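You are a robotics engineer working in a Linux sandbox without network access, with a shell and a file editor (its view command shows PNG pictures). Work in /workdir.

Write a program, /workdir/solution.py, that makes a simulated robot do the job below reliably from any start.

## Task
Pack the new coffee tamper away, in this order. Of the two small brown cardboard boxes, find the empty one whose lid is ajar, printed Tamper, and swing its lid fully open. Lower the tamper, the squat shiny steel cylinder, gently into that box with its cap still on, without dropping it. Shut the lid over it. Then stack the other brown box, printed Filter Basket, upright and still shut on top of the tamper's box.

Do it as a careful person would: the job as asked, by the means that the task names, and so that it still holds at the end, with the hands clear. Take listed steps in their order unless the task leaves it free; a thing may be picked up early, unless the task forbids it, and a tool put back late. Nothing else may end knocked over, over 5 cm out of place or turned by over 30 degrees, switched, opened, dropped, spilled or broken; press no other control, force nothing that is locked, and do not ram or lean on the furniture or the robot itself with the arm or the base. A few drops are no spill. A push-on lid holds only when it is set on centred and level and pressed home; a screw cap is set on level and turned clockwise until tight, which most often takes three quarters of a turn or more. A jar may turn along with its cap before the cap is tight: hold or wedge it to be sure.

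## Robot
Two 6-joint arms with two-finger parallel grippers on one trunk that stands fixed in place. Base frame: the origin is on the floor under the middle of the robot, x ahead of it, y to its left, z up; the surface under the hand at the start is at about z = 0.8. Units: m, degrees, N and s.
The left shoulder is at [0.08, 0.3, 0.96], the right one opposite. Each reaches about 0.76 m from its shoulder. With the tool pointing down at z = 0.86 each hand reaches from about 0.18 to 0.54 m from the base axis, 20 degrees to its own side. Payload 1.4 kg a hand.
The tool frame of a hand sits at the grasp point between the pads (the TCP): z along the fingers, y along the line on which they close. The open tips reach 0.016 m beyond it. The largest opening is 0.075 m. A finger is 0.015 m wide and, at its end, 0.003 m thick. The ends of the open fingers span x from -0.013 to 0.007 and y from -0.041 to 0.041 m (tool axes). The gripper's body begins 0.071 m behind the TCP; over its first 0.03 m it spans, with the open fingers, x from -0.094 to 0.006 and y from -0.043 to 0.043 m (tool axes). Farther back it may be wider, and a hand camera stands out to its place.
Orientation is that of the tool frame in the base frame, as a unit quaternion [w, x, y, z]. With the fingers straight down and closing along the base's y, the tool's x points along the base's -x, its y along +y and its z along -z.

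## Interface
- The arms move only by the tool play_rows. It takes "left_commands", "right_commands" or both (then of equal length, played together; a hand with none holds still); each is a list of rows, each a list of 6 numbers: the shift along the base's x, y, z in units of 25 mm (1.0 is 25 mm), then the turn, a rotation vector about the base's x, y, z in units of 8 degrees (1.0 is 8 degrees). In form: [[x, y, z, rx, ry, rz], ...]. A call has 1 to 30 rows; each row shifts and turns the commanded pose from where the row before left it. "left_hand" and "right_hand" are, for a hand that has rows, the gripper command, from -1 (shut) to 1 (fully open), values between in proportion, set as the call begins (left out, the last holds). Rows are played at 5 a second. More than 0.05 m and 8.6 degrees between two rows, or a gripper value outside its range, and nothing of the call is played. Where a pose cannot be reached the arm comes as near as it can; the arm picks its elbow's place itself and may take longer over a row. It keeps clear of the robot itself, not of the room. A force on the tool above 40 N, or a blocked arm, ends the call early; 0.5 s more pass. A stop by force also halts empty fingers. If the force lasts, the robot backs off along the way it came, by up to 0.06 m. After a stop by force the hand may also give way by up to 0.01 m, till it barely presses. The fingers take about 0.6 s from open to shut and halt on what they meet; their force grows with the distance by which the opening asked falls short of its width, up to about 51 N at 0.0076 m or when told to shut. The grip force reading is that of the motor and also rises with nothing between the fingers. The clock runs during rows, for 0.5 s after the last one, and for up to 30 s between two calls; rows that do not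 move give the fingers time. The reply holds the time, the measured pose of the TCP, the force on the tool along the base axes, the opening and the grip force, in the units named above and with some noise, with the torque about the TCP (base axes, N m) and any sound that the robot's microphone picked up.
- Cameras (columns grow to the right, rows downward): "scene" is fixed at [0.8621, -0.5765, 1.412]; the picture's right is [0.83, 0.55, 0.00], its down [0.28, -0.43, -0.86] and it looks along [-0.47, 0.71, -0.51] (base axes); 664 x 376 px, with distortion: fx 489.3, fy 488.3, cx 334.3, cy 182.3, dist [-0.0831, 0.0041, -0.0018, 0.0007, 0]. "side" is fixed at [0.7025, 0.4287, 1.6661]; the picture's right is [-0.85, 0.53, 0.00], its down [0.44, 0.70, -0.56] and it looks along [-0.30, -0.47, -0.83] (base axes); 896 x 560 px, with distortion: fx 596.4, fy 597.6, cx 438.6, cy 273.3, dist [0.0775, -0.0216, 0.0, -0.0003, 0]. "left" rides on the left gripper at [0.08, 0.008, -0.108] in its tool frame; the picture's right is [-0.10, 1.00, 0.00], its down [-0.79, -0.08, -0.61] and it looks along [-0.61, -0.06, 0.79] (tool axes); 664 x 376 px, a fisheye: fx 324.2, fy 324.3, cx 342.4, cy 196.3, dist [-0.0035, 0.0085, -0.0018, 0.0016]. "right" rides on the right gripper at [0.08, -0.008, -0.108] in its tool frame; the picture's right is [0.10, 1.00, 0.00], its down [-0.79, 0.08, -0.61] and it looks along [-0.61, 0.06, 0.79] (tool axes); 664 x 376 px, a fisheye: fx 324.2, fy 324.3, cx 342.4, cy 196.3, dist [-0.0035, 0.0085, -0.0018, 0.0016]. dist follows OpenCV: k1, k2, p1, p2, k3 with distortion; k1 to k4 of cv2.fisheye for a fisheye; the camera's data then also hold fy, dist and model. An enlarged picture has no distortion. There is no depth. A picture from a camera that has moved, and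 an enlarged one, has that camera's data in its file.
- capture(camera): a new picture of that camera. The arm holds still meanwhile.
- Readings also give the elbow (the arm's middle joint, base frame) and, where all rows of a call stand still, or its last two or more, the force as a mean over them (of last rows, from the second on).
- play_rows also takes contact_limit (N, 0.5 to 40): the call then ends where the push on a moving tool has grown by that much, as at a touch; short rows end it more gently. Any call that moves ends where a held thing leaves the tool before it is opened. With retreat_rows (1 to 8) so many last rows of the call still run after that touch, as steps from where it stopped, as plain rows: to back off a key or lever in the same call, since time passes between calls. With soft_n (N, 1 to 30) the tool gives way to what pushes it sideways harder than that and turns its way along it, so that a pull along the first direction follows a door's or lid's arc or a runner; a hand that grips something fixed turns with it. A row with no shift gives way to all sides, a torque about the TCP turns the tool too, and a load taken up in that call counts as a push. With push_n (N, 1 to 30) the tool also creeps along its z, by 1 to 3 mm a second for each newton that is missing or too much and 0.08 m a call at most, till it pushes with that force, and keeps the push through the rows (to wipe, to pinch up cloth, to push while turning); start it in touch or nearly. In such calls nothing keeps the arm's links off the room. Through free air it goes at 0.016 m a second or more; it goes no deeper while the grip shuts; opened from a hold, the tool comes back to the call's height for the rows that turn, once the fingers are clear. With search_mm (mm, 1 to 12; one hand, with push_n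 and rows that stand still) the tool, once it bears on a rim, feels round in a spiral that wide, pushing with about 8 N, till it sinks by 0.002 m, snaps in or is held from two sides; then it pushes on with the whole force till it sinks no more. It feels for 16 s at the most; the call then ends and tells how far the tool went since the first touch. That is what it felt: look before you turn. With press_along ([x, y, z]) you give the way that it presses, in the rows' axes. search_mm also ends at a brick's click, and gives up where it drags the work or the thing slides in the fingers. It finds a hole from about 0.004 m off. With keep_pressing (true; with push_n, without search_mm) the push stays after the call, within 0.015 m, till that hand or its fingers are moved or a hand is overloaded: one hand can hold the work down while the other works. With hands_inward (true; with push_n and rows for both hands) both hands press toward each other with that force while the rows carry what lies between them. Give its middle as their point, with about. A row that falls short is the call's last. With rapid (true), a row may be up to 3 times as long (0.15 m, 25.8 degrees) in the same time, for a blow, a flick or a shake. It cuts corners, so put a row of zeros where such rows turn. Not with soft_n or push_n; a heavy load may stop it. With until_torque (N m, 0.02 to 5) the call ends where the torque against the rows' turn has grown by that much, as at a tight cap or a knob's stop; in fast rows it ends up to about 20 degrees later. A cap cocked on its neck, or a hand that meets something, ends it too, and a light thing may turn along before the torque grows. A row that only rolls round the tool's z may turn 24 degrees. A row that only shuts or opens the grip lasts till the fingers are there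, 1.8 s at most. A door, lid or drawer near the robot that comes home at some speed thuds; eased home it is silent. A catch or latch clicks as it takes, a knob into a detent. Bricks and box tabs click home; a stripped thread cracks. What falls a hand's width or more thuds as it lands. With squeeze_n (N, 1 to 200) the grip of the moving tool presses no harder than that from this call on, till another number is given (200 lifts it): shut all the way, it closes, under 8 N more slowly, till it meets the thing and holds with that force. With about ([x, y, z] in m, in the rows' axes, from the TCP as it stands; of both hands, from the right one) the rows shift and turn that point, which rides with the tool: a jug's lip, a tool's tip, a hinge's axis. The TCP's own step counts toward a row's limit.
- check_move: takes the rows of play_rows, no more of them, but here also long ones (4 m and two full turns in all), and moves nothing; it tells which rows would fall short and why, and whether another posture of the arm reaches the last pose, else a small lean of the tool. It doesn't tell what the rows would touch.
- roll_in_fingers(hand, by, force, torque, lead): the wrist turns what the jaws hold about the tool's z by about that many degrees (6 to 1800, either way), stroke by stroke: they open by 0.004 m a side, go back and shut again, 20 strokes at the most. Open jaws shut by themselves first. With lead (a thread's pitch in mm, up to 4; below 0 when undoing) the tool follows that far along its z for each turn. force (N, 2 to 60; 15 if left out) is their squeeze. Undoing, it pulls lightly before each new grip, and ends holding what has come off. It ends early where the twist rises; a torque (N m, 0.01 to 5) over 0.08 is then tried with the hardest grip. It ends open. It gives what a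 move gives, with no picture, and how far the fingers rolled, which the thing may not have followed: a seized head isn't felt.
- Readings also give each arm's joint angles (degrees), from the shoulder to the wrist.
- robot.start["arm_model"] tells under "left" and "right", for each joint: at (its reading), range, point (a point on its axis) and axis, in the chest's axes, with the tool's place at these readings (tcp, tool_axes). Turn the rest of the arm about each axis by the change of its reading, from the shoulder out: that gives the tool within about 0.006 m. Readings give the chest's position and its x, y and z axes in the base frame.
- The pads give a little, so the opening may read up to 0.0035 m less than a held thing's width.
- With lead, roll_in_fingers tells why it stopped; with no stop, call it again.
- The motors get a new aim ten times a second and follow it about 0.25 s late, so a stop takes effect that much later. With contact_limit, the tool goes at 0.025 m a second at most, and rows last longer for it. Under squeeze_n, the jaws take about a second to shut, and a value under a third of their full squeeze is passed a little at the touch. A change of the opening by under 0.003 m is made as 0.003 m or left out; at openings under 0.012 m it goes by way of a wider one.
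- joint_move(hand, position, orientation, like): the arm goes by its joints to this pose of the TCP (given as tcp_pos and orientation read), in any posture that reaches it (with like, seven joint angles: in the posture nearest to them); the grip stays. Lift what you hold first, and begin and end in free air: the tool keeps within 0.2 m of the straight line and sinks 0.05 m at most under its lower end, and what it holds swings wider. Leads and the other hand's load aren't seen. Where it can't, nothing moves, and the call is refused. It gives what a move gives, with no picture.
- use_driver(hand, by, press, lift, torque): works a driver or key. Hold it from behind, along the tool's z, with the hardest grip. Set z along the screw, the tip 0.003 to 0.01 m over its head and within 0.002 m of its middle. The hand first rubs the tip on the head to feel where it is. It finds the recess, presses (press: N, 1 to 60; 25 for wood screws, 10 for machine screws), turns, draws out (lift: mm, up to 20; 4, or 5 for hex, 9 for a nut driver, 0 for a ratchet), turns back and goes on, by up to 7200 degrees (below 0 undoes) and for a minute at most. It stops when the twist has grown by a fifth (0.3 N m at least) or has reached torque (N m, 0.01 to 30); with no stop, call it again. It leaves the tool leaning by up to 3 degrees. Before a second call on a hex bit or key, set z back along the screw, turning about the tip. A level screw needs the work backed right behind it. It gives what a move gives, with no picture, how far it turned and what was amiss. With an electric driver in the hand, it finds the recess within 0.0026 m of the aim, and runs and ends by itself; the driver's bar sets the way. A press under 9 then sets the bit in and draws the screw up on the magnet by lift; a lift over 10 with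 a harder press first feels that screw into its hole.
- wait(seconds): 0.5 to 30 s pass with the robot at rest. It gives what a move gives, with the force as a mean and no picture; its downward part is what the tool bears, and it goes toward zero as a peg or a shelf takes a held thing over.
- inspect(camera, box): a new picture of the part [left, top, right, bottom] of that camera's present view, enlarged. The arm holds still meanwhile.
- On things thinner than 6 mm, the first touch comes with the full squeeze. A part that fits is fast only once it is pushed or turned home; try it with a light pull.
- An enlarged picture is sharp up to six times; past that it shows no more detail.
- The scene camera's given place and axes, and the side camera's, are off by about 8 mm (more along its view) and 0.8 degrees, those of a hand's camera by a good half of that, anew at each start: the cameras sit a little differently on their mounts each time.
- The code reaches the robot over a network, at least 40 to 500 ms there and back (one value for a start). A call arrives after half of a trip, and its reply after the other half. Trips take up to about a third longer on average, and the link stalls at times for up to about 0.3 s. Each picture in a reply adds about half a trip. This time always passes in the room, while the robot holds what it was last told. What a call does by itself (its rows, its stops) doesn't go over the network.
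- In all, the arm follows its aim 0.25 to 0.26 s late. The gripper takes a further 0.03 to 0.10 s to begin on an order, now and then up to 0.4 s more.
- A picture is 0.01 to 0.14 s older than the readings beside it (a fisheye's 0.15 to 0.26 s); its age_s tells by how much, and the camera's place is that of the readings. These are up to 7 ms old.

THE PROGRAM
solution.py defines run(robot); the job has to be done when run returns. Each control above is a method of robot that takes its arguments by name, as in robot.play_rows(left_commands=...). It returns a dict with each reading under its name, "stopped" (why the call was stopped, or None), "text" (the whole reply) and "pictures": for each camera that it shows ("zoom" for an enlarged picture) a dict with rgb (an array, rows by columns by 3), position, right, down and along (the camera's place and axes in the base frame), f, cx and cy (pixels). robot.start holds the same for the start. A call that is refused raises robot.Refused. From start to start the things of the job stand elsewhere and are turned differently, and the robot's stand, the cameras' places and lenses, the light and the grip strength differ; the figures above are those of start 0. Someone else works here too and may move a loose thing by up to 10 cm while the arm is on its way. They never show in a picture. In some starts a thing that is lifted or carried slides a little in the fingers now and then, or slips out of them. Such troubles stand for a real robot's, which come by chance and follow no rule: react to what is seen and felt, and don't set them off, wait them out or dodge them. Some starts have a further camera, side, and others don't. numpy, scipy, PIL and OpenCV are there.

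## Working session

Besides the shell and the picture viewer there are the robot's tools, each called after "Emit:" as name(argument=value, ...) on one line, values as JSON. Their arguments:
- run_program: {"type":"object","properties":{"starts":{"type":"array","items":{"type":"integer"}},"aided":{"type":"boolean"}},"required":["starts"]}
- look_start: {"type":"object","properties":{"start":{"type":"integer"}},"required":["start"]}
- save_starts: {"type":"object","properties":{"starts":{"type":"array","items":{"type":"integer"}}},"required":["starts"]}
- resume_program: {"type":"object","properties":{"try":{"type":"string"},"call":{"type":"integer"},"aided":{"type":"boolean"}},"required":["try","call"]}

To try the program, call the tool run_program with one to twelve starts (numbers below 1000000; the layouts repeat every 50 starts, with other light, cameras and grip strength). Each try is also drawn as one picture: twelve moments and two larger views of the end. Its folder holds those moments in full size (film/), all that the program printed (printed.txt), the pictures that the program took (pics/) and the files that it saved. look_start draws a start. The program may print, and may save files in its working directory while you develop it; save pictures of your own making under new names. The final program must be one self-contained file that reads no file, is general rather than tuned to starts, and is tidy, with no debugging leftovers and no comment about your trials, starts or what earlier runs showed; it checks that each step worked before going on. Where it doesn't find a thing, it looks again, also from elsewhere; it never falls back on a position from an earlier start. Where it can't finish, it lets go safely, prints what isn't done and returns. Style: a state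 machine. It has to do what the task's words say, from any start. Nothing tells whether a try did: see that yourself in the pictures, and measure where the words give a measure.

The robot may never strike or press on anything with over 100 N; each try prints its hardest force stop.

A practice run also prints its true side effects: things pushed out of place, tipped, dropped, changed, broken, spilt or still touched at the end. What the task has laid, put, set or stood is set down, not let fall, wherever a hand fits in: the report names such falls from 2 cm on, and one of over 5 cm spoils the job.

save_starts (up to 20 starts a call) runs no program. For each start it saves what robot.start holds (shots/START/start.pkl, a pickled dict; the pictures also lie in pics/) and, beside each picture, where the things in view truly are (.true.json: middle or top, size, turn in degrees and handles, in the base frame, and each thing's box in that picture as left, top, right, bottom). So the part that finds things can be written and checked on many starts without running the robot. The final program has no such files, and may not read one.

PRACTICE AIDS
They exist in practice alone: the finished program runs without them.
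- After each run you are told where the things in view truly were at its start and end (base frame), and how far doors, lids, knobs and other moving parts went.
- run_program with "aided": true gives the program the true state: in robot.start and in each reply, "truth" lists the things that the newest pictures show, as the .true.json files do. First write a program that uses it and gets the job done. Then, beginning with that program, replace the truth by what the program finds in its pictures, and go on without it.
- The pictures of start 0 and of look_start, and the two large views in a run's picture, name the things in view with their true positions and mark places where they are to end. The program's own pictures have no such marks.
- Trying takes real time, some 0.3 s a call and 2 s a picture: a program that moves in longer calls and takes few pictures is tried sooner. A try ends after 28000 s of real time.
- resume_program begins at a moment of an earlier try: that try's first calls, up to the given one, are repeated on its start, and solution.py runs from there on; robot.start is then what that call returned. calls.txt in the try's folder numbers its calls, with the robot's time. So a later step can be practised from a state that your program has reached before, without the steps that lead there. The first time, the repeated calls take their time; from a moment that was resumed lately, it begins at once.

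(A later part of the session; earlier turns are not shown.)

```bash
cd /workdir && cat mk.sh && wc src/*.py && cat src/head.py src/vision.py
```

```text
cat src/head.py src/vision.py src/arm.py src/plan.py src/job.py > solution.py
[ "$1" = final ] || cat src/dev.py >> solution.py
python3 -c "import ast;ast.parse(open('solution.py').read())"
  290  1792 14582 src/arm.py
   85   726  5482 src/dev.py
   46   141  1131 src/head.py
  483  2162 20935 src/job.py
  288  1944 15902 src/plan.py
  513  3393 24698 src/vision.py
 1705 10158 82730 total
import copy
import itertools
import math
from enum import Enum, auto
from functools import cached_property, lru_cache, partial

import cv2
import numpy as np
from scipy.spatial import ConvexHull
from scipy.spatial.transform import Rotation as Rot

TABLE_Z = 0.80
UP = np.array([0.0, 0.0, 1.0])
CELL = 0.005
GRID = np.stack(np.meshgrid(np.arange(0.15, 0.95, CELL), np.arange(-0.6, 0.6, CELL), TABLE_Z, indexing="ij"), -1)[:, :, 0]
WORK_AREA = (abs(GRID[..., 0] - 0.56) < 0.32) & (abs(GRID[..., 1]) < 0.46)


def unit(v):
    v = np.asarray(v, float)
    return v / np.linalg.norm(v, axis=-1, keepdims=True)


def rotvec(v):
    return cv2.Rodrigues(np.asarray(v, float))[0]


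def about_z(angle):
    return rotvec(angle * UP)


def wrap(angle, period=2 * np.pi):
    return (angle + period / 2) % period - period / 2


def turn_between(R0, R1):
    return Rot.from_matrix(R1 @ R0.T).as_rotvec()


def block_points(low, high, count=3):
    return np.stack(np.meshgrid(*np.linspace(low, high, count).T), -1).reshape(-1, 3)


def disc(radius):
    return cv2.getStructuringElement(cv2.MORPH_ELLIPSE, (2 * radius + 1, 2 * radius + 1))

# ---------------------------------------------------------------- pictures

BINS = 12
LID_SHUT, LID_RAISED, LID_AJAR, LID_OPEN = np.radians([3, 15, 45, 144])


class View:
    """A picture with its camera model and a mask of what the robot hides in it."""

    def __init__(self, pic, mount=None):
        self.rgb = pic["rgb"]
        self.h, self.w = self.rgb.shape[:2]
        self.R = Rot.from_matrix(np.array([pic["right"], pic["down"], pic["along"]]).T).as_matrix()
        self.p = np.array(pic["position"], float)
        if mount is not None:
            self.p = self.p + self.R @ mount[:3]
            self.R = self.R @ rotvec(mount[3:])
        self.f = np.array([pic["f"], pic.get("fy", pic["f"])])
        self.c = np.array([pic["cx"], pic["cy"]])
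        self.fisheye = pic.get("model") == "fisheye"
        self.k = np.r_[pic.get("dist", []), np.zeros(5)][:5]
        self.blocked = np.zeros((self.h, self.w), np.uint8)

    def pixels(self, P):
        C = (P - self.p) @ self.R
        k = self.k
        if self.fisheye:
            r = np.hypot(C[..., 0], C[..., 1]) + 1e-12
            t = np.arctan2(r, C[..., 2])
            t2 = t * t
            s = t * (1 + t2 * (k[0] + t2 * (k[1] + t2 * (k[2] + t2 * k[3])))) / r
            xy = C[..., :2] * s[..., None]
        else:
            z = np.maximum(C[..., 2], 1e-3)
            x, y = C[..., 0] / z, C[..., 1] / z
            r2 = np.minimum(x * x + y * y, 1.5)
            s = 1 + r2 * (k[0] + r2 * (k[1] + r2 * k[4]))
            xy = np.stack([x * s + 2 * k[2] * x * y + k[3] * (r2 + 2 * x * x),
                           y * s + k[2] * (r2 + 2 * y * y) + 2 * k[3] * x * y], -1)
        return xy * self.f + self.c

    def scale(self, point):
        """Pixels per metre at this point."""
        d = point - self.p
        return self.f[0] / (np.linalg.norm(d) if self.fisheye else max(d @ self.R[:, 2], 0.02))

    def normals(self, P, T):
        uv = self.pixels(P)
        t = self.pixels(P + 1e-4 * T) - uv
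        t /= np.linalg.norm(t, axis=-1, keepdims=True) + 1e-12
        return uv, np.stack([-t[..., 1], t[..., 0]], -1)

    def block(self, points, margin=3):
        """Marks the hull of these points as hidden."""
        if ((points - self.p) @ self.R[:, 2]).min() > 0.01:
            hull = cv2.convexHull(np.clip(self.pixels(points), -4000, 4000).round().astype(np.int32))
            cv2.fillConvexPoly(self.blocked, hull, 1)
            cv2.polylines(self.blocked, [hull], True, 1, 2 * margin + 1)

    def without(self, screens, margin=3):
        """A copy in which the hull of each set of points is hidden too."""
        view = copy.copy(self)
        view.blocked = self.blocked.copy()
        for points in screens:
            view.block(points, margin)
        return view

    def shows(self, uv):
        u, v = uv[..., 0], uv[..., 1]
        inside = (u > 3) & (u < self.w - 4) & (v > 3) & (v < self.h - 4)
        free = self.blocked[np.clip(v, 0, self.h - 1).astype(int), np.clip(u, 0, self.w - 1).astype(int)] == 0
        return inside & free

    def sample(self, image, P):
        """The image's values at these points, and which of the points are in sight."""
        uv = self.pixels(P)
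        u, v = (np.clip(uv[..., i], 0, size - 1).round().astype(int) for i, size in enumerate((self.w, self.h)))
        return image[v, u], self.shows(uv)

    @cached_property
    def features(self):
        return features(self.rgb, 0.9)

    @cached_property
    def hues(self):
        """Green and blue against red, measured from the table top's own hue."""
        im = cv2.GaussianBlur(self.rgb.astype(np.float32), (0, 0), 1.3) + 3
        hue = im[..., 1:] / im[..., :1]
        found, shown = self.sample(hue, GRID[WORK_AREA])
        found = found[shown] if shown.sum() > 50 else hue.reshape(-1, 2)
        wood = np.median(found[found[:, 0] <= np.median(found[:, 0])], 0)
        return ((hue / wood - 1) * (0.5, 0.22)).transpose(2, 0, 1)

    @cached_property
    def bare(self):
        green, blue = self.hues
        return (abs(green - 0.43 * blue) < 0.05) & (blue < 0.19)

    @cached_property
    def cardboard(self):
        green, blue = self.hues
        return (green - 0.43 * blue > 0.045) & (green - 0.7 * blue > 0.03) & (blue < 0.38)


def features(rgb, blur):
    """Lightness and two hues, as logarithms so that shade hardly changes their steps."""
    im = cv2.GaussianBlur(rgb.astype(np.float32), (0, 0), blur)
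    r, g, b = im[..., 0], im[..., 1], im[..., 2]
    return np.dstack([np.log(0.4 * r + 0.5 * g + 0.1 * b + 14),
                      2.2 * np.log((g + 10) / (r + 18)),
                      0.8 * np.log((b + 25) / (g + 25))])


def lookup(image, uv):
    uv = uv.astype(np.float32)
    flat = uv.reshape(-1, uv.shape[-2], 2)
    out = cv2.remap(image, flat[..., 0], flat[..., 1], cv2.INTER_LINEAR, borderMode=cv2.BORDER_REPLICATE)
    return out.reshape(uv.shape[:-1] + image.shape[2:])


def find_edges(feat, uv, n, reach, kind):
    """Offset along each normal to the likeliest edge of its kind, and that edge's strength."""
    s = np.arange(-reach - 2.5, reach + 2.51, 0.5)
    t = np.stack([-n[:, 1], n[:, 0]], 1)
    line = uv[:, None] + s[None, :, None] * n[:, None]
    profile = sum(lookup(feat, line + k * t[:, None]) for k in (-3, -1.5, 0, 1.5, 3)) / 5
    step = (profile[:, 6:-2] - profile[:, 2:-6]) / 2
    light = profile[..., 0]
    ridge = np.maximum(light[:, 4:-4] - (light[:, :-8] + light[:, 8:]) / 2, 0) * 0.7
    g = np.linalg.norm(step, axis=2)
    g = np.where((kind == RIDGE)[:, None], ridge, g)
    g = np.where((abs(kind) == 1)[:, None] & (step[..., 0] * kind[:, None] < 0), 0, g)
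    s = s[5:-5]
    a, b, c = g[:, :-2], g[:, 1:-1], g[:, 2:]
    merit = np.where((b >= a) & (b > c), np.sqrt(b) * np.exp(-0.7 * (s / reach) ** 2), 0)
    i, j = np.arange(len(uv)), merit.argmax(1)
    a, b, c, found = a[i, j], b[i, j], c[i, j], merit[i, j] > 0
    offset = s[j] + 0.25 * (a - c) / np.minimum(a - 2 * b + c, -1e-9)
    return np.where(found, offset, 0), np.where(found, b, 0)


class EdgeMaps:
    """How near an edge of each direction is, around a point of a view and at several widths."""

    def __init__(self, view, point, radius, pixel=0.001):
        scale = view.scale(point)
        self.zoom = min(1.0, 1 / (pixel * scale))
        self.per_metre = scale * self.zoom
        centre = view.pixels(point)
        size = np.array([view.w, view.h])
        self.corner = np.clip(centre - radius * scale, 0, size - 16).astype(int)
        end = np.clip(centre + radius * scale, self.corner + 16, size).astype(int)
        crop = np.s_[self.corner[1]:end[1], self.corner[0]:end[0]]
        rgb = cv2.resize(view.rgb[crop], None, fx=self.zoom, fy=self.zoom, interpolation=cv2.INTER_AREA)
        free = cv2.resize(1 - view.blocked[crop], rgb.shape[1::-1], interpolation=cv2.INTER_NEAREST)
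        feat = features(rgb, 0.7)
        gx, gy = cv2.Sobel(feat, -1, 1, 0) / 8, cv2.Sobel(feat, -1, 0, 1) / 8
        x, y = np.meshgrid(np.arange(-5, 6), np.arange(-5, 6))
        self.sharp = []
        for angle in np.arange(BINS) * np.pi / BINS:
            c, s = np.cos(angle), np.sin(angle)
            along = np.exp(-(x * c + y * s) ** 2 / 0.7 - (y * c - x * s) ** 2 / 14).astype(np.float32)
            across = np.linalg.norm(cv2.filter2D(gx * np.float32(c) + gy * np.float32(s), -1, along / along.sum()), axis=2)
            other = np.linalg.norm(gy * np.float32(c) - gx * np.float32(s), axis=2)
            e = np.maximum(across - 0.6 * cv2.GaussianBlur(other, (0, 0), 1.5) - 0.004, 0)
            self.sharp.append(e / (e + 0.03) * free)
        self.free, self.levels = free, {}

    def level(self, width):
        if width not in self.levels:
            maps = [cv2.GaussianBlur(cv2.dilate(m, disc(width)), (0, 0), 0.5 + 0.6 * width) for m in self.sharp]
            maps = [m - 0.6 * cv2.blur(m, (8 * width + 13,) * 2) for m in maps]
            neutral = 0.12
            self.levels[width] = np.pad(np.where(self.free > 0, maps, neutral), ((0, 0), (1, 1), (1, 1)),
                                        constant_values=neutral).astype(np.float32)
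        return self.levels[width]

    def score(self, uv, n, width):
        maps = self.level(width)
        bins = np.round(np.arctan2(n[..., 1], n[..., 0]) / np.pi * BINS).astype(int) % BINS
        at = (uv - self.corner + 0.5) * self.zoom + 1
        u = np.clip(at[..., 0], 0, maps.shape[2] - 1).astype(int)
        v = np.clip(at[..., 1], 0, maps.shape[1] - 1).astype(int)
        return maps[bins, v, u].mean(-1)


# ---------------------------------------------------------------- models of the things

STEP, RIDGE = 0, 2      # kinds of edge; +1 and -1 are steps that grow lighter or darker along the normal


def segment(a, b, step=0.004, trim=0.003):
    length = np.linalg.norm(b - a)
    trim = min(trim, length / 4)
    s = np.linspace(trim, length - trim, max(2, round(length / step)))
    return a + s[:, None] * (b - a) / length, np.tile((b - a) / length, (len(s), 1))


def behind_panels(P, eye, panels):
    """Which of the points a rectangle (corner, side, side) hides from the eye."""
    hidden = np.zeros(len(P), bool)
    ray = unit(eye - P)
    for o, u, v, n in panels:
        gap, slope = (o - P) @ n, ray @ n
        along = gap / np.where(abs(slope) < 1e-6, 1e-6, slope)
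        Q = P + along[:, None] * ray - o
        a, b = Q @ u / (u @ u), Q @ v / (v @ v)
        hidden |= (along > 0) & (abs(gap) > 0.0016) & (abs(a - 0.5) < 0.51) & (abs(b - 0.5) < 0.51)
    return hidden


def from_block(*beyond):
    """Signed distance from a block, given how far the points lie beyond its faces along each axis."""
    beyond = np.array(beyond)
    return np.linalg.norm(np.maximum(beyond, 0), axis=0) + np.minimum(beyond.max(0), 0)


def peaks(score, least, count):
    """Places on the table where a score over GRID is highest, best first."""
    score = np.where(WORK_AREA, score, -1).astype(np.float32)
    top = (score >= cv2.dilate(score, disc(9))) & (score > least)
    places = []
    for place in GRID[top][np.argsort(-score[top])]:
        if all(np.linalg.norm(place - other) > 0.045 for other in places):
            places.append(place)
    return places[:count]


class Box:
    """A carton with a hinged lid. Origin under its middle; x away from the hinge, y along it."""

    WALL, FLAP = 0.001, 0.014

    def __init__(self, depth, width, height, shut=False):
        self.a, self.b, self.height, self.shut = depth / 2, width / 2, height, shut
        self.hinge = np.array([-self.a + 0.0005, 0, height + 0.001])
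        self.lid_length = depth - 0.002
        self.yaws = np.radians(np.arange(0, 90 if shut else 360, 22.5))

    def seat(self, inside):
        """Where a thing stands in this box or on it."""
        return (0.002 if inside else self.height + 0.002) * UP

    def lid_edges(self, lid):
        """The middles of the lid's fold and of its flap's free edge."""
        fold = self.hinge + self.lid_length * np.array([np.cos(lid), 0, np.sin(lid)])
        return fold, fold + self.FLAP * np.array([np.sin(lid), 0, -np.cos(lid)])

    def panels(self, lid):
        """The four walls, the lid and its flap, each as corner, side, side and outward normal."""
        a, b = self.a, self.b
        foot = np.array([[a, -b, 0], [a, b, 0], [-a, b, 0], [-a, -b, 0]])
        normals = np.array([[1.0, 0, 0], [0, 1, 0], [-1, 0, 0], [0, -1, 0]])
        top = (self.height + self.WALL * self.shut) * UP
        fold, edge = self.lid_edges(lid)
        side, slim = np.array([0, b, 0]), np.array([0, b - 0.002, 0])
        return [(foot[i], foot[(i + 1) % 4] - foot[i], top, normals[i]) for i in range(4)] + [
            (self.hinge - side, 2 * side, fold - self.hinge, unit(fold - edge)),
            (fold - slim, 2 * slim, edge - fold, unit(fold - self.hinge))]

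    def outline(self, eye, lid):
        """Points on the edges, their directions and kinds, and which of them the eye sees."""
        panels, lines = self.panels(lid), []
        facing = [unit(eye - corner) @ normal > 0.03 for corner, _, _, normal in panels[:4]]
        for i, (p, along, top, normal) in enumerate(panels[:4]):
            inset = -self.WALL * normal * (facing[i] and not self.shut and i != 2)
            lines.append((p + top + inset, p + along + top + inset))
            if facing[i]:
                lines.append((p, p + along))
            if facing[i] or facing[i - 1]:
                lines.append((p, p + top))
        if not self.shut:
            (p, across, out, _), (q, slim, flap, _) = panels[4:]
            lines += [(p, p + out), (p + across, p + across + out), (p + out, p + across + out),
                      (q + flap + 0.05 * slim, q + flap + 0.95 * slim),
                      (q, q + 0.8 * flap), (q + slim, q + slim + 0.8 * flap)]
        P, T = map(np.vstack, zip(*[segment(p, q) for p, q in lines]))
        return P, T, np.full(len(P), STEP), ~behind_panels(P, eye, panels[:4] if self.shut else panels)

    def likeness(self, view, pose):
        """The share of its outside that has the colour of cardboard, less that of its surroundings."""
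        eye, panels = pose.local(view.p), self.panels(pose.lid)
        steps = block_points([0.1, 0.1, 0], [0.9, 0.9, 0], 5)[::5]
        P = np.vstack([corner + steps @ np.array([u, v, normal]) for i, (corner, u, v, normal) in enumerate(panels[:5])
                       if unit(eye - corner) @ normal > 0.1 or i == 4])
        inside, shown = view.sample(view.cardboard, pose.at(P[~behind_panels(P, eye, panels)]))
        angles = np.linspace(0, 2 * np.pi, 32, endpoint=False)
        ring = np.stack([np.cos(angles), np.sin(angles), 0 * angles], 1) * 0.06 + 0.035 * UP
        around, free = view.sample(view.cardboard, pose.at(ring[~behind_panels(ring, eye, panels)]))
        return inside[shown].sum() / max(shown.sum(), 8) - 0.3 * around[free].sum() / max(free.sum(), 4)

    def distance(self, P, lid):
        x, y, z = P.T
        body = from_block(abs(x) - self.a, abs(y) - self.b, z - self.height - self.WALL)
        if self.shut:
            return body
        walls = np.maximum(body, -from_block(abs(x) - self.a + self.WALL, abs(y) - self.b + self.WALL, self.WALL - z))
        out = (P - self.hinge) @ [np.cos(lid), 0, np.sin(lid)]
        under = (P - self.hinge) @ [np.sin(lid), 0, -np.cos(lid)]
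        return np.minimum.reduce([
            walls, from_block(abs(out - self.lid_length / 2) - self.lid_length / 2, abs(y) - self.b, abs(under)),
            from_block(abs(out - self.lid_length), abs(y) - self.b, abs(under - self.FLAP / 2) - self.FLAP / 2)])

    def hull(self, lid=0.0):
        edges = [edge + [0, y, 0] for edge in self.lid_edges(lid) for y in (-self.b, self.b)]
        return np.vstack([block_points([-self.a, -self.b, 0], [self.a, self.b, self.height])] + edges)

    def screens(self, lid):
        """Convex parts that hide what lies behind them."""
        if self.shut:
            return [self.hull()]
        return [np.array([corner, corner + u, corner + u + v, corner + v]) for corner, u, v, _ in self.panels(lid)]

    @staticmethod
    def candidates(view):
        """Places where a box-sized patch of cardboard shows."""
        card, shown = (m.astype(np.float32) for m in view.sample(view.cardboard, GRID + 0.05 * UP))
        inner = disc(6).astype(np.float32)
        ring = (disc(17) - np.pad(disc(13), 4)).astype(np.float32)
        share = [cv2.filter2D(card * shown, -1, k) / np.maximum(cv2.filter2D(shown, -1, k), 0.6 * k.sum())
                 for k in (inner, ring)]
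        return peaks(cv2.GaussianBlur(share[0] - share[1], (0, 0), 2), 0.3, 5)


class Tamper:
    """The tamper standing on its cap, narrow end up. Origin under its middle."""

    height, radius, neck, shoulder = 0.065, 0.029, 0.0245, 0.050
    yaws = [0.0]
    RINGS = ((0.0245, 0.065, STEP), (0.0248, 0.051, -1), (0.0288, 0.024, RIDGE), (0.0288, 0.0427, RIDGE),
             (0.0283, 0.0005, STEP))

    def outline(self, eye, lid):
        heading, distance = np.arctan2(eye[1], eye[0]), max(np.hypot(eye[0], eye[1]), 0.03)
        parts = []
        for radius, z, kind in self.RINGS:
            whole = z == self.height and eye[2] > z + 0.01
            span = np.pi * 47 / 48 if whole else 0.92 * np.arccos(radius / distance)
            t = heading + np.linspace(-span, span, 48 if whole else 20)
            P = np.stack([radius * np.cos(t), radius * np.sin(t), np.full(len(t), z)], 1)
            parts.append((P, np.stack([np.sin(t), -np.cos(t), 0 * t], 1), np.full(len(t), kind)))
        for radius, low, high in ((self.radius, 0.002, 0.045), (self.neck, 0.054, self.height)):
            for side in (-1, 1):
                t = heading + side * np.arccos(radius / distance)
                at = radius * np.array([np.cos(t), np.sin(t), 0])
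                P, T = segment(at + low * UP, at + high * UP, trim=0.001)
                parts.append((P, T, np.full(len(P), STEP)))
        P, T, kind = (np.concatenate(x) for x in zip(*parts))
        return P, T, kind, np.ones(len(P), bool)

    def likeness(self, view, pose):
        """Its sides mirror the table; its top and shoulder do not."""
        eye = pose.local(view.p)
        t = np.arctan2(eye[1], eye[0]) + np.linspace(-0.9, 0.9, 25)
        P = np.stack([0.0268 * np.cos(t), 0.0268 * np.sin(t), np.full(len(t), 0.0485)], 1)
        if unit(eye - self.height * UP)[2] > 0.25:
            P = np.vstack([P, block_points([-0.014, -0.014, self.height], [0.014, 0.014, self.height], 5)[::5]])
        bare, shown = view.sample(view.bare, pose.at(P))
        return (shown & ~bare).sum() / max(shown.sum(), 8)

    def distance(self, P, lid):
        r, z = np.hypot(P[:, 0], P[:, 1]), P[:, 2]
        return np.minimum(from_block(r - self.radius, z - self.shoulder), from_block(r - self.neck, z - self.height))

    def hull(self, lid=0.0):
        t = np.linspace(0, 2 * np.pi, 16, endpoint=False)
        rings = ((self.radius, 0), (self.radius, self.shoulder), (self.neck, self.height))
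        return np.vstack([np.stack([r * np.cos(t), r * np.sin(t), np.full(16, z)], 1) for r, z in rings])

    def screens(self, lid):
        return [self.hull()]

    def candidates(self, view):
        """Places where its outline lies on edges and its top differs from the table."""
        maps = EdgeMaps(view, GRID[80, 120], 2.0, 0.0015)
        bare, shown = view.sample(view.bare, GRID + self.height * UP)
        top = cv2.filter2D((shown & ~bare).astype(np.float32), -1, disc(4) / disc(4).sum())
        likely, score = (top > 0.6) & WORK_AREA, np.zeros(top.shape)
        for i in range(0, len(GRID), 10):
            for j in range(0, GRID.shape[1], 10):
                tile = np.s_[i:i + 10, j:j + 10]
                if likely[tile].any():
                    places = GRID[tile][likely[tile]]
                    uv, n, _, J = linearise(view, self, Pose(places.mean(0)))
                    moved = uv + np.tensordot(places - places.mean(0), J[:3], 1)
                    score[tile][likely[tile]] = maps.score(moved, n, 1)
        return peaks(score, 0.1, 6)


# ---------------------------------------------------------------- fitting models to pictures

class Pose:
    """Where a thing stands, how far its lid is open, and how well a picture bears that out."""

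    def __init__(self, p, R=np.eye(3), lid=0.0):
        self.p, self.R, self.lid = np.array(p, float), R, lid
        self.support = self.seen = self.merit = self.surprise = 0.0

    @property
    def yaw(self):
        return np.arctan2(self.R[1, 0], self.R[0, 0])

    @property
    def rank(self):
        """An open box has all the edges of a shut one and more, so a raised lid counts for a little extra."""
        return self.merit + 0.1 * (self.lid > LID_RAISED)

    def at(self, local):
        return self.p + np.asarray(local) @ self.R.T

    def local(self, point):
        return (point - self.p) @ self.R

    def tool(self, local):
        """A tool pose given in this thing's frame, in the base frame."""
        return self.at(local[0]), self.R @ local[1]

    @property
    def tilt(self):
        return math.acos(min(self.R[2, 2], 1.0))

    def upright(self):
        """Without the lean that an error in the camera's direction lends it."""
        return self.moved(np.r_[0, 0, 0, np.cross(self.R[:, 2], UP) / np.sinc(self.tilt / np.pi), 0])

    def moved(self, x):
        """Shifted by x[:3], turned about its top by x[3:6], the lid by x[6]."""
        pivot, turn = self.at([0, 0, 0.06]), rotvec(x[3:6])
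        return Pose(pivot + turn @ (self.p - pivot) + x[:3], turn @ self.R, self.lid + x[6])


def linearise(view, model, pose):
    """The model's visible edge points in the picture, and how they move with the pose."""
    eye = pose.local(view.p)
    P, T, kind, visible = model.outline(eye, pose.lid)
    swung = model.outline(eye, pose.lid + 1e-4)[0]
    P, T, kind, swung = P[visible], T[visible], kind[visible], swung[visible]
    world = pose.at(P)
    uv, n = view.normals(world, T @ pose.R.T)
    arm = world - pose.at([0, 0, 0.06])
    shifted = [world + 1e-4 * e for e in np.eye(3)] + [world + 1e-4 * np.cross(e, arm) for e in np.eye(3)]
    J = (view.pixels(np.array(shifted + [pose.at(swung)])) - uv) / 1e-4
    return uv, n, kind, J


def search(view, model, prior, sigma, maps=None):
    """The pose near the prior whose outline lies best on the picture's edges, by narrowing samples."""
    rng = np.random.default_rng(0)
    maps = maps or EdgeMaps(view, prior.at([0, 0, 0.05]), 0.1 + 3 * sigma[:3].max())
    mean, cov = np.zeros(7), np.diag(sigma ** 2)
    first = int(np.clip(0.35 * sigma[:3].max() * maps.per_metre, 1, 5))
    for width in np.linspace(first, 0.6, 8).round().astype(int):
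        uv, n, _, J = linearise(view, model, prior.moved(mean))
        x = rng.multivariate_normal(mean, cov, 2500 if width == first else 900)
        moved = uv + ((x - mean) @ J.reshape(7, -1)).reshape(len(x), -1, 2)
        merit = maps.score(moved, n, width) - 0.003 * ((x / sigma) ** 2).sum(1)
        best = x[np.argsort(-merit)[:25]]
        mean = best[:8].mean(0)
        cov = 0.7 * (best - mean).T @ (best - mean) / len(best) + 0.15 * cov + np.diag((0.03 * sigma) ** 2)
    return mean


def refine(view, model, prior, sigma, x):
    """Least squares on the nearest edges, beginning at the prior moved by x."""
    per_mm = view.scale(prior.at([0, 0, 0.05])) / 1000
    for reach_mm in (2.5, 1.8, 1.2, 1.2):
        reach = max(reach_mm * per_mm, 1.0 + reach_mm / 2)
        uv, n, kind, J = linearise(view, model, prior.moved(x))
        shown = view.shows(uv)
        if shown.sum() < 12:
            return prior.moved(x)
        offset, strength = find_edges(view.features, uv[shown], n[shown], reach, kind[shown])
        A = (J[:, shown] * n[shown]).sum(2).T
        noise = max(0.5 * per_mm, 0.8)
        trust = strength ** 2 / (strength ** 2 + 0.03 ** 2) / noise ** 2
        dx = np.zeros(7)
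        for _ in range(5):
            w = trust / (1 + ((offset - A @ dx) / (0.35 * reach)) ** 2)
            H = A.T @ (w[:, None] * A) + np.diag(sigma ** -2.0)
            dx = np.linalg.solve(H, A.T @ (w * offset) - x / sigma ** 2)
        x = x + dx
    pose = prior.moved(x)
    close = np.exp(-0.5 * ((offset - A @ dx) / (1.1 * noise)) ** 2)
    pose.support = float(np.mean(close * trust * noise ** 2))
    pose.seen = float(shown.mean())
    pose.merit = pose.support * min(1.0, pose.seen / 0.3)
    pose.surprise = float(((x / sigma) ** 2).sum())
    return pose


def fit(view, model, prior, sigma, maps=None):
    """The better of the fit that a search finds and the fit nearest to the prior."""
    fits = [refine(view, model, prior, sigma, x) for x in (search(view, model, prior, sigma, maps), np.zeros(7))]
    return max(fits, key=lambda pose: pose.merit - 0.01 * pose.surprise)


def recognise(view, model, place, lids):
    """The best fit near a place, however the thing is turned; further lids are tried only while it is doubtful."""
    sigma = slack(0.012, 0.008, 3 if view.fisheye else 1, 8, 6)
    maps, fits = EdgeMaps(view, place + 0.05 * UP, 0.14), []
    for lid in lids:
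        for yaw in model.yaws:
            fits.append(fit(view, model, Pose(place, about_z(yaw), lid), sigma, maps))
            fits[-1].merit *= model.likeness(view, fits[-1])
        best = max(fits, key=lambda pose: pose.rank)
        if not 0.4 < best.rank < 0.75:
            break
    return best


def slack(shift, height, tilt, yaw, lid):
    """How far a pose may be off: metres, metres, degrees, degrees, degrees."""
    return np.r_[shift, shift, height, np.radians([tilt, tilt, yaw, lid])] + 1e-5
```

```bash
cd /workdir && cat src/arm.py
```

```text
# ---------------------------------------------------------------- the hand's shape (tool axes, metres)

MAX_OPENING = 0.075
TIP = np.array([-0.001, 0.0, 0.016])
FINGER_OUTLINE = np.array([[-43.4, 1.9, -27.0], [-7.8, 0.4, 15.7], [5.5, 0.2, 16.0], [5.5, 3.0, 16.1],
                           [6.2, 7.4, -11.6], [7.0, 23.7, -52.9]]) / 1000
FINGER_SECTIONS = np.array([[16, -7.8, 5.5, 3.0], [-11.6, -31, 6.2, 11.0], [-27, -44, 6.5, 15.5],
                            [-53, -85, 7, 24], [-68, -94, 7, 25]]) / 1000     # z, least x, most x, thickness
HAND_BLOCKS = [block_points([-0.094, -0.045, -0.092], [0.006, 0.045, -0.068], 4),
               block_points([-0.072, -0.028, -0.19], [-0.016, 0.028, -0.092]),
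               np.linspace([-0.015, 0, -0.12], [0.07, 0, -0.12], 6),
               block_points([0.068, -0.018, -0.132], [0.095, 0.018, -0.104])]    # body, wrist, stalk, camera
LINK_RADIUS = 0.045


def finger_points(opening, side, heights):
    """Points round one finger at the given tool z."""
    low, high, thick = (np.interp(-heights, -FINGER_SECTIONS[:, 0], FINGER_SECTIONS[:, i]) for i in (1, 2, 3))
    return np.array([[x, side * (opening / 2 + y), z] for z, a, b, t in zip(heights, low, high, thick)
                     for x in np.linspace(a, b, 2 + int((b - a) / 0.015)) for y in (0, t)])


@lru_cache(64)
def hand_shape(opening):
    """Points on the hand, and the room that each needs."""
    heights = np.r_[0.016:-0.03:-0.007, -0.04:-0.07:-0.014]
    fingers = np.vstack([finger_points(opening, side, heights) for side in (1, -1)])
    rest = np.vstack(HAND_BLOCKS)
    return np.vstack([fingers, rest]), np.r_[np.where(fingers[:, 2] > -0.03, -0.002, 0.002), np.full(len(rest), 0.008)]


def pointing(heading, tilt):
    """Tool orientation leaning from straight down toward a heading, the fingers closing across it."""
    return about_z(heading) @ rotvec([0, -tilt, 0]) @ np.diag([-1.0, 1, -1])


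def drawn_back(pose, by):
    """The tool pose drawn back along the fingers and a little upward."""
    p, R = pose
    return p + by * (0.3 * UP - R[:, 2]), R


def raised(pose, by):
    return pose[0] + by * UP, pose[1]


def eased(rows):
    """Fractions of a way, in steps that grow and shrink gently."""
    steps = np.r_[0.3, 0.7, np.ones(rows - 2), 0.7, 0.3] if rows > 2 else np.ones(rows)
    return np.cumsum(steps) / steps.sum()


def straight(start, end, speed):
    """One pose a row along the line between two poses; speed in metres a second."""
    shift, turn = end[0] - start[0], turn_between(start[1], end[1])
    rows = math.ceil(max(np.linalg.norm(shift) / (0.2 * speed), np.linalg.norm(turn) / 0.09, 0.5))
    return [(start[0] + s * shift, rotvec(s * turn) @ start[1]) for s in eased(rows)]


# ---------------------------------------------------------------- arms

class Setback(Exception):
    """A step did not go as it should."""


class Kinematics:
    """Forward and inverse kinematics from the robot's own arm model."""

    def __init__(self, model, chest):
        used = [i for i, axis in enumerate(model["axis"]) if np.linalg.norm(axis) > 0.5]
        self.rest = np.radians(model["at"])[used]
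        self.limits = np.radians(model["range"])[used].T
        self.points = np.array(model["point"])[used] + chest
        self.axes = unit(np.array(model["axis"])[used])
        self.tcp = np.array(model["tcp"]) + chest
        self.tool = Rot.from_matrix(np.array(model["tool_axes"]).T).as_matrix()
        P, A = self.points, self.axes
        wrist = P[5] + A[5] * ((P[4] - P[5]) @ A[5])
        self.base = P[0]
        self.wrist = (wrist - self.tcp) @ self.tool
        self.shoulder = np.hypot(*(P[1] - P[0])[:2]), P[1, 2]
        self.links = [np.linalg.norm(d) for d in (P[2] - P[1], P[3] - P[2], wrist - P[3])]
        self.zero = self._angles(self.tcp, self.tool)[0]
        self.signs = np.array([np.sign((self._angles(*self.forward(self.rest + 0.05 * e)[:2])[0] - self.zero) @ e)
                               for e in np.eye(6)])

    def forward(self, q):
        """Tool position and orientation, and a point on each joint's axis with its direction."""
        R, t, points, axes = np.eye(3), np.zeros(3), [], []
        for axis, point, angle in zip(self.axes, self.points, q - self.rest):
            points.append(R @ point + t)
            axes.append(R @ axis)
            turn = rotvec(axis * angle)
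            t, R = t + R @ (point - turn @ point), R @ turn
        return R @ self.tcp + t, R @ self.tool, np.array(points), np.array(axes)

    def _angles(self, p, R):
        upper, fore, drop = self.links
        x, y, z = p + R @ self.wrist - [self.base[0], self.base[1], self.shoulder[1]]
        heading = math.atan2(y, x)
        out = np.array([math.cos(heading), math.sin(heading), 0])
        across = np.array([-out[1], out[0], 0])
        pitch = math.atan2(R[2, 2], R[:, 2] @ out)
        r, z = math.hypot(x, y) - self.shoulder[0] - drop * math.cos(pitch), z - drop * math.sin(pitch)
        spare = upper + fore - math.hypot(r, z)
        span = upper + fore - max(spare, 0.003)
        bend = math.acos(max((span ** 2 - upper ** 2 - fore ** 2) / (2 * upper * fore), -1))
        lift = math.atan2(z, r) + math.atan2(fore * math.sin(bend), upper + fore * math.cos(bend))
        swing = math.asin(min(max(R[:, 2] @ across, -1), 1))
        roll = math.atan2(R[:, 0] @ across, R[:, 1] @ across)
        return np.array([heading, lift, bend, wrap(pitch - lift + bend), swing, roll]), spare

    def inverse(self, p, R):
        """The nearest joint angles, and the room left to the limits (radians; below 0 is out of reach)."""
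        angles, spare = self._angles(p, R)
        q = self.rest + self.signs * wrap(angles - self.zero)
        room = min((q - self.limits[0]).min(), (self.limits[1] - q).min(), (spare - 0.003) * 10)
        return np.clip(q, self.limits[0] + 0.02, self.limits[1] - 0.02), room


class Arm:
    """One arm with its hand and camera. Its commands make up for the joints' give and friction."""

    STIFFNESS = np.array([80.0, 80, 80, 10, 10, 10])
    FRICTION = np.radians([0.18, 0.55, 0.28, 0.27, 0.24, 0.24])
    SCATTER = np.radians([0.07, 0.08, 0.16, 0.16, 0.12, 0.1])

    def __init__(self, robot, side, readings):
        self.robot, self.side, self.readings = robot, side, readings
        self.kin = Kinematics(readings["arm_model"][side], np.array(readings["chest position"]))
        self.mount = np.zeros(6)
        self.load, self.drag, self.target = 0.0, np.zeros(6), self.pose
        self.outward = np.sign(self.kin.base[1])
        self.rest = self.lookout(0.1, 0.21, 0.99, 25)

    def lookout(self, heading, distance, z, tilt):
        """A tool pose high over the table; the heading counts away from the other arm, the tilt is in degrees."""
        R = about_z(heading * self.outward)
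        return np.r_[(self.kin.base + distance * R[:, 0])[:2], z], R @ pointing(0, np.radians(tilt))

    @property
    def resting(self):
        return np.linalg.norm(self.pose[0] - self.rest[0]) < 0.03

    @property
    def pose(self):
        orientation = np.roll(self.readings[f"{self.side}_orientation"], -1)
        return np.array(self.readings[f"{self.side}_tcp_pos"]), Rot.from_quat(orientation).as_matrix()

    @property
    def opening(self):
        return self.readings[f"{self.side}_opening"]

    @property
    def lag(self):
        """From where the tool is to where it was sent."""
        return self.target[0] - self.pose[0]

    def heading_to(self, point):
        return math.atan2(point[1] - self.kin.base[1], point[0] - self.kin.base[0])

    def joints(self, pose):
        return self.kin.forward(self.kin.inverse(*pose)[0])[2]

    def shape(self, pose, opening):
        """Points on the hand and along the forearm at this pose, and the room that each needs."""
        points, room = hand_shape(round(opening, 3))
        joints = self.joints(pose)
        links = np.vstack([np.linspace(joints[2], joints[3], 6), joints[4]])
        return np.vstack([pose[0] + points @ pose[1].T, links]), np.r_[room, np.full(len(links), LINK_RADIUS)]

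    # ---- moving

    def _command(self, q):
        """The pose to command so that the joints come to rest at q."""
        p, _, points, axes = self.kin.forward(q)
        torque = (axes * np.cross(p - points, self.load * UP)).sum(1)
        q = np.clip(q + torque / self.STIFFNESS + self.drag * self.FRICTION, *self.kin.limits)
        return self.kin.forward(q)[:2]

    def play(self, poses, start=None, load=None, opening=None, hold=1, **options):
        """Goes through the poses, one a row, taking up or giving off a load (N) on the way."""
        q = self.kin.inverse(*(start or self.pose))[0]
        p0, R0 = self._command(q)
        rows = []
        for pose, self.load in zip(poses, np.linspace(self.load, self.load if load is None else load, len(poses) + 1)[1:]):
            q, before = self.kin.inverse(*pose)[0], q
            self.drag = np.clip(self.drag + (q - before) / 0.0015, -1, 1)
            p, R = self._command(q)
            row = np.r_[(p - p0) / 0.025, np.degrees(turn_between(R0, R)) / 8]
            parts = 1 + int(max(np.linalg.norm(row[:3]) / 1.9, np.linalg.norm(row[3:]) / 1.05))
            rows += [(row / parts).tolist()] * parts
            p0, R0, self.target = p, R, pose
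        rows += [[0.0] * 6] * hold
        if opening is not None:
            options[f"{self.side}_hand"] = float(np.clip(2 * opening / MAX_OPENING - 1, -1, 1))
        for first in range(0, len(rows), 30):
            reply = self.robot.play_rows(**{f"{self.side}_commands": rows[first:first + 30]}, **options)
            self.readings.update(reply)
            if reply["stopped"]:
                self.target = self.pose
                raise Setback(f"the {self.side} arm {reply['stopped']}")

    def line(self, pose, speed=0.08, **options):
        self.play(straight(self.pose, pose, speed), **options)

    def trim(self):
        """A small step toward the target by as few joints as will do, as each joint that moves adds scatter."""
        target, q = self.target, self.kin.inverse(*self.pose)[0]
        p, _, points, axes = self.kin.forward(q)
        J, steps = np.cross(axes, p - points).T, []
        for used in itertools.product((0, 1), repeat=6):
            if 1 <= sum(used) <= 3:
                step = used * np.linalg.lstsq(np.vstack([J * used, 0.05 * np.eye(6)]), np.r_[self.lag, np.zeros(6)], rcond=None)[0]
                scatter = used * self.SCATTER * np.where(step * self.drag < 0, 1.5, 1) + 0.2 * abs(step)
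                steps.append((np.sum((J @ step - self.lag) ** 2) + np.sum((J * scatter) ** 2) + np.sum((0.1 * step) ** 2), step))
        self.play([self.kin.forward(q + 0.85 * min(steps, key=lambda s: s[0])[1])[:2]], hold=2)
        self.target = target

    def reach(self, pose, speed=0.05, within=0.0015):
        """Goes to the pose and takes up what the joints leave of the way; within may differ for x, y and z."""
        if np.linalg.norm(pose[0] - self.pose[0]) > 0.005 or np.linalg.norm(turn_between(self.pose[1], pose[1])) > 0.02:
            self.line(pose, speed)
        self.target = pose
        for _ in range(6):
            if np.linalg.norm(self.lag / within) < 1:
                break
            self.trim()

    def relax(self, load=None):
        """Stops pressing on whatever keeps the tool from its target."""
        self.play([(self.target[0] - s * self.lag, self.target[1]) for s in eased(4)], start=self.target, load=load)

    def swing(self, pose, speed):
        """Poses from here to a pose along which every joint turns evenly, so all are within reach."""
        q0, q1 = self.kin.inverse(*self.pose)[0], self.kin.inverse(*pose)[0]
        rows = max(np.linalg.norm(pose[0] - self.pose[0]) / (0.2 * speed), abs(q1 - q0).max() / (0.7 * speed), 1)
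        return [self.kin.forward(q0 + s * (q1 - q0))[:2] for s in np.r_[0, eased(math.ceil(rows))]]

    def set_fingers(self, opening, force=200):
        self.play([], opening=opening, hold=7 if opening == 0 else 4, squeeze_n=force)

    # ---- seeing

    def picture(self):
        return self.robot.capture(camera=self.side)["pictures"][self.side]

    def look(self):
        view, (p, R) = View(self.picture(), self.mount), self.pose
        for side in (1, -1):
            for top, bottom in zip(FINGER_SECTIONS[:, 0], FINGER_SECTIONS[1:, 0]):
                view.block(p + finger_points(self.opening, side, np.linspace(top, bottom, 3)) @ R.T)
        view.block(p + block_points([-0.094, -0.07, -0.075], [0.007, 0.07, -0.064], 6) @ R.T)
        return view

    def mask(self, view):
        """Marks what this arm hides in another camera's view."""
        (p, R), joints = self.pose, self.joints(self.pose)
        ball = 0.05 * unit(block_points([-1] * 3, [1] * 3, 4))
        for a, b in zip(joints, joints[1:]):
            view.block(np.vstack([a + ball, b + ball]))
        fingers = [finger_points(self.opening, side, FINGER_SECTIONS[:, 0]) for side in (1, -1)]
        for part in HAND_BLOCKS + fingers:
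            view.block(p + part @ R.T, round(0.015 * view.scale(p)))

    def calibrate(self):
        """Finds how the camera really sits on the hand from the open fingers' outline."""
        parts = [segment(*(FINGER_OUTLINE[i:i + 2] + [0, self.opening / 2, 0]) * [1, side, 1], 0.003, 0.001)
                 for side in (1, -1) for i in range(len(FINGER_OUTLINE) - 1)]
        pic, (p, R) = self.picture(), self.pose
        P, T = (np.vstack(x) @ R.T for x in zip(*parts))
        P, feat = P + p, features(pic["rgb"], 0.8)
        sigma = np.array([0.0027, 0.0027, 0.005, 0.004, 0.004, 0.005])
        results = []
        for shift in block_points([-0.004, -0.004, -0.007], [0.004, 0.004, 0.007]):
            x = np.r_[shift, 0, 0, 0]
            for reach in (8, 5, 3, 2):
                uv, n = View(pic, x).normals(P, T)
                offset, strength = find_edges(feat, uv, n, reach, np.full(len(P), STEP))
                A = np.array([((View(pic, x + 1e-5 * e).pixels(P) - uv) * n).sum(1) / 1e-5 for e in np.eye(6)]).T
                trust, dx = strength / (strength + 0.05), np.zeros(6)
                for _ in range(5):
                    w = 2 * trust / (1 + ((offset - A @ dx) / (0.25 * reach)) ** 2)
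                    dx = np.linalg.solve(A.T @ (w[:, None] * A) + np.diag(sigma ** -2), A.T @ (w * offset) - x / sigma ** 2)
                x = x + dx
            results.append((w.mean() / 2, x))
        support, self.mount = max(results, key=lambda r: r[0])
        return support
```

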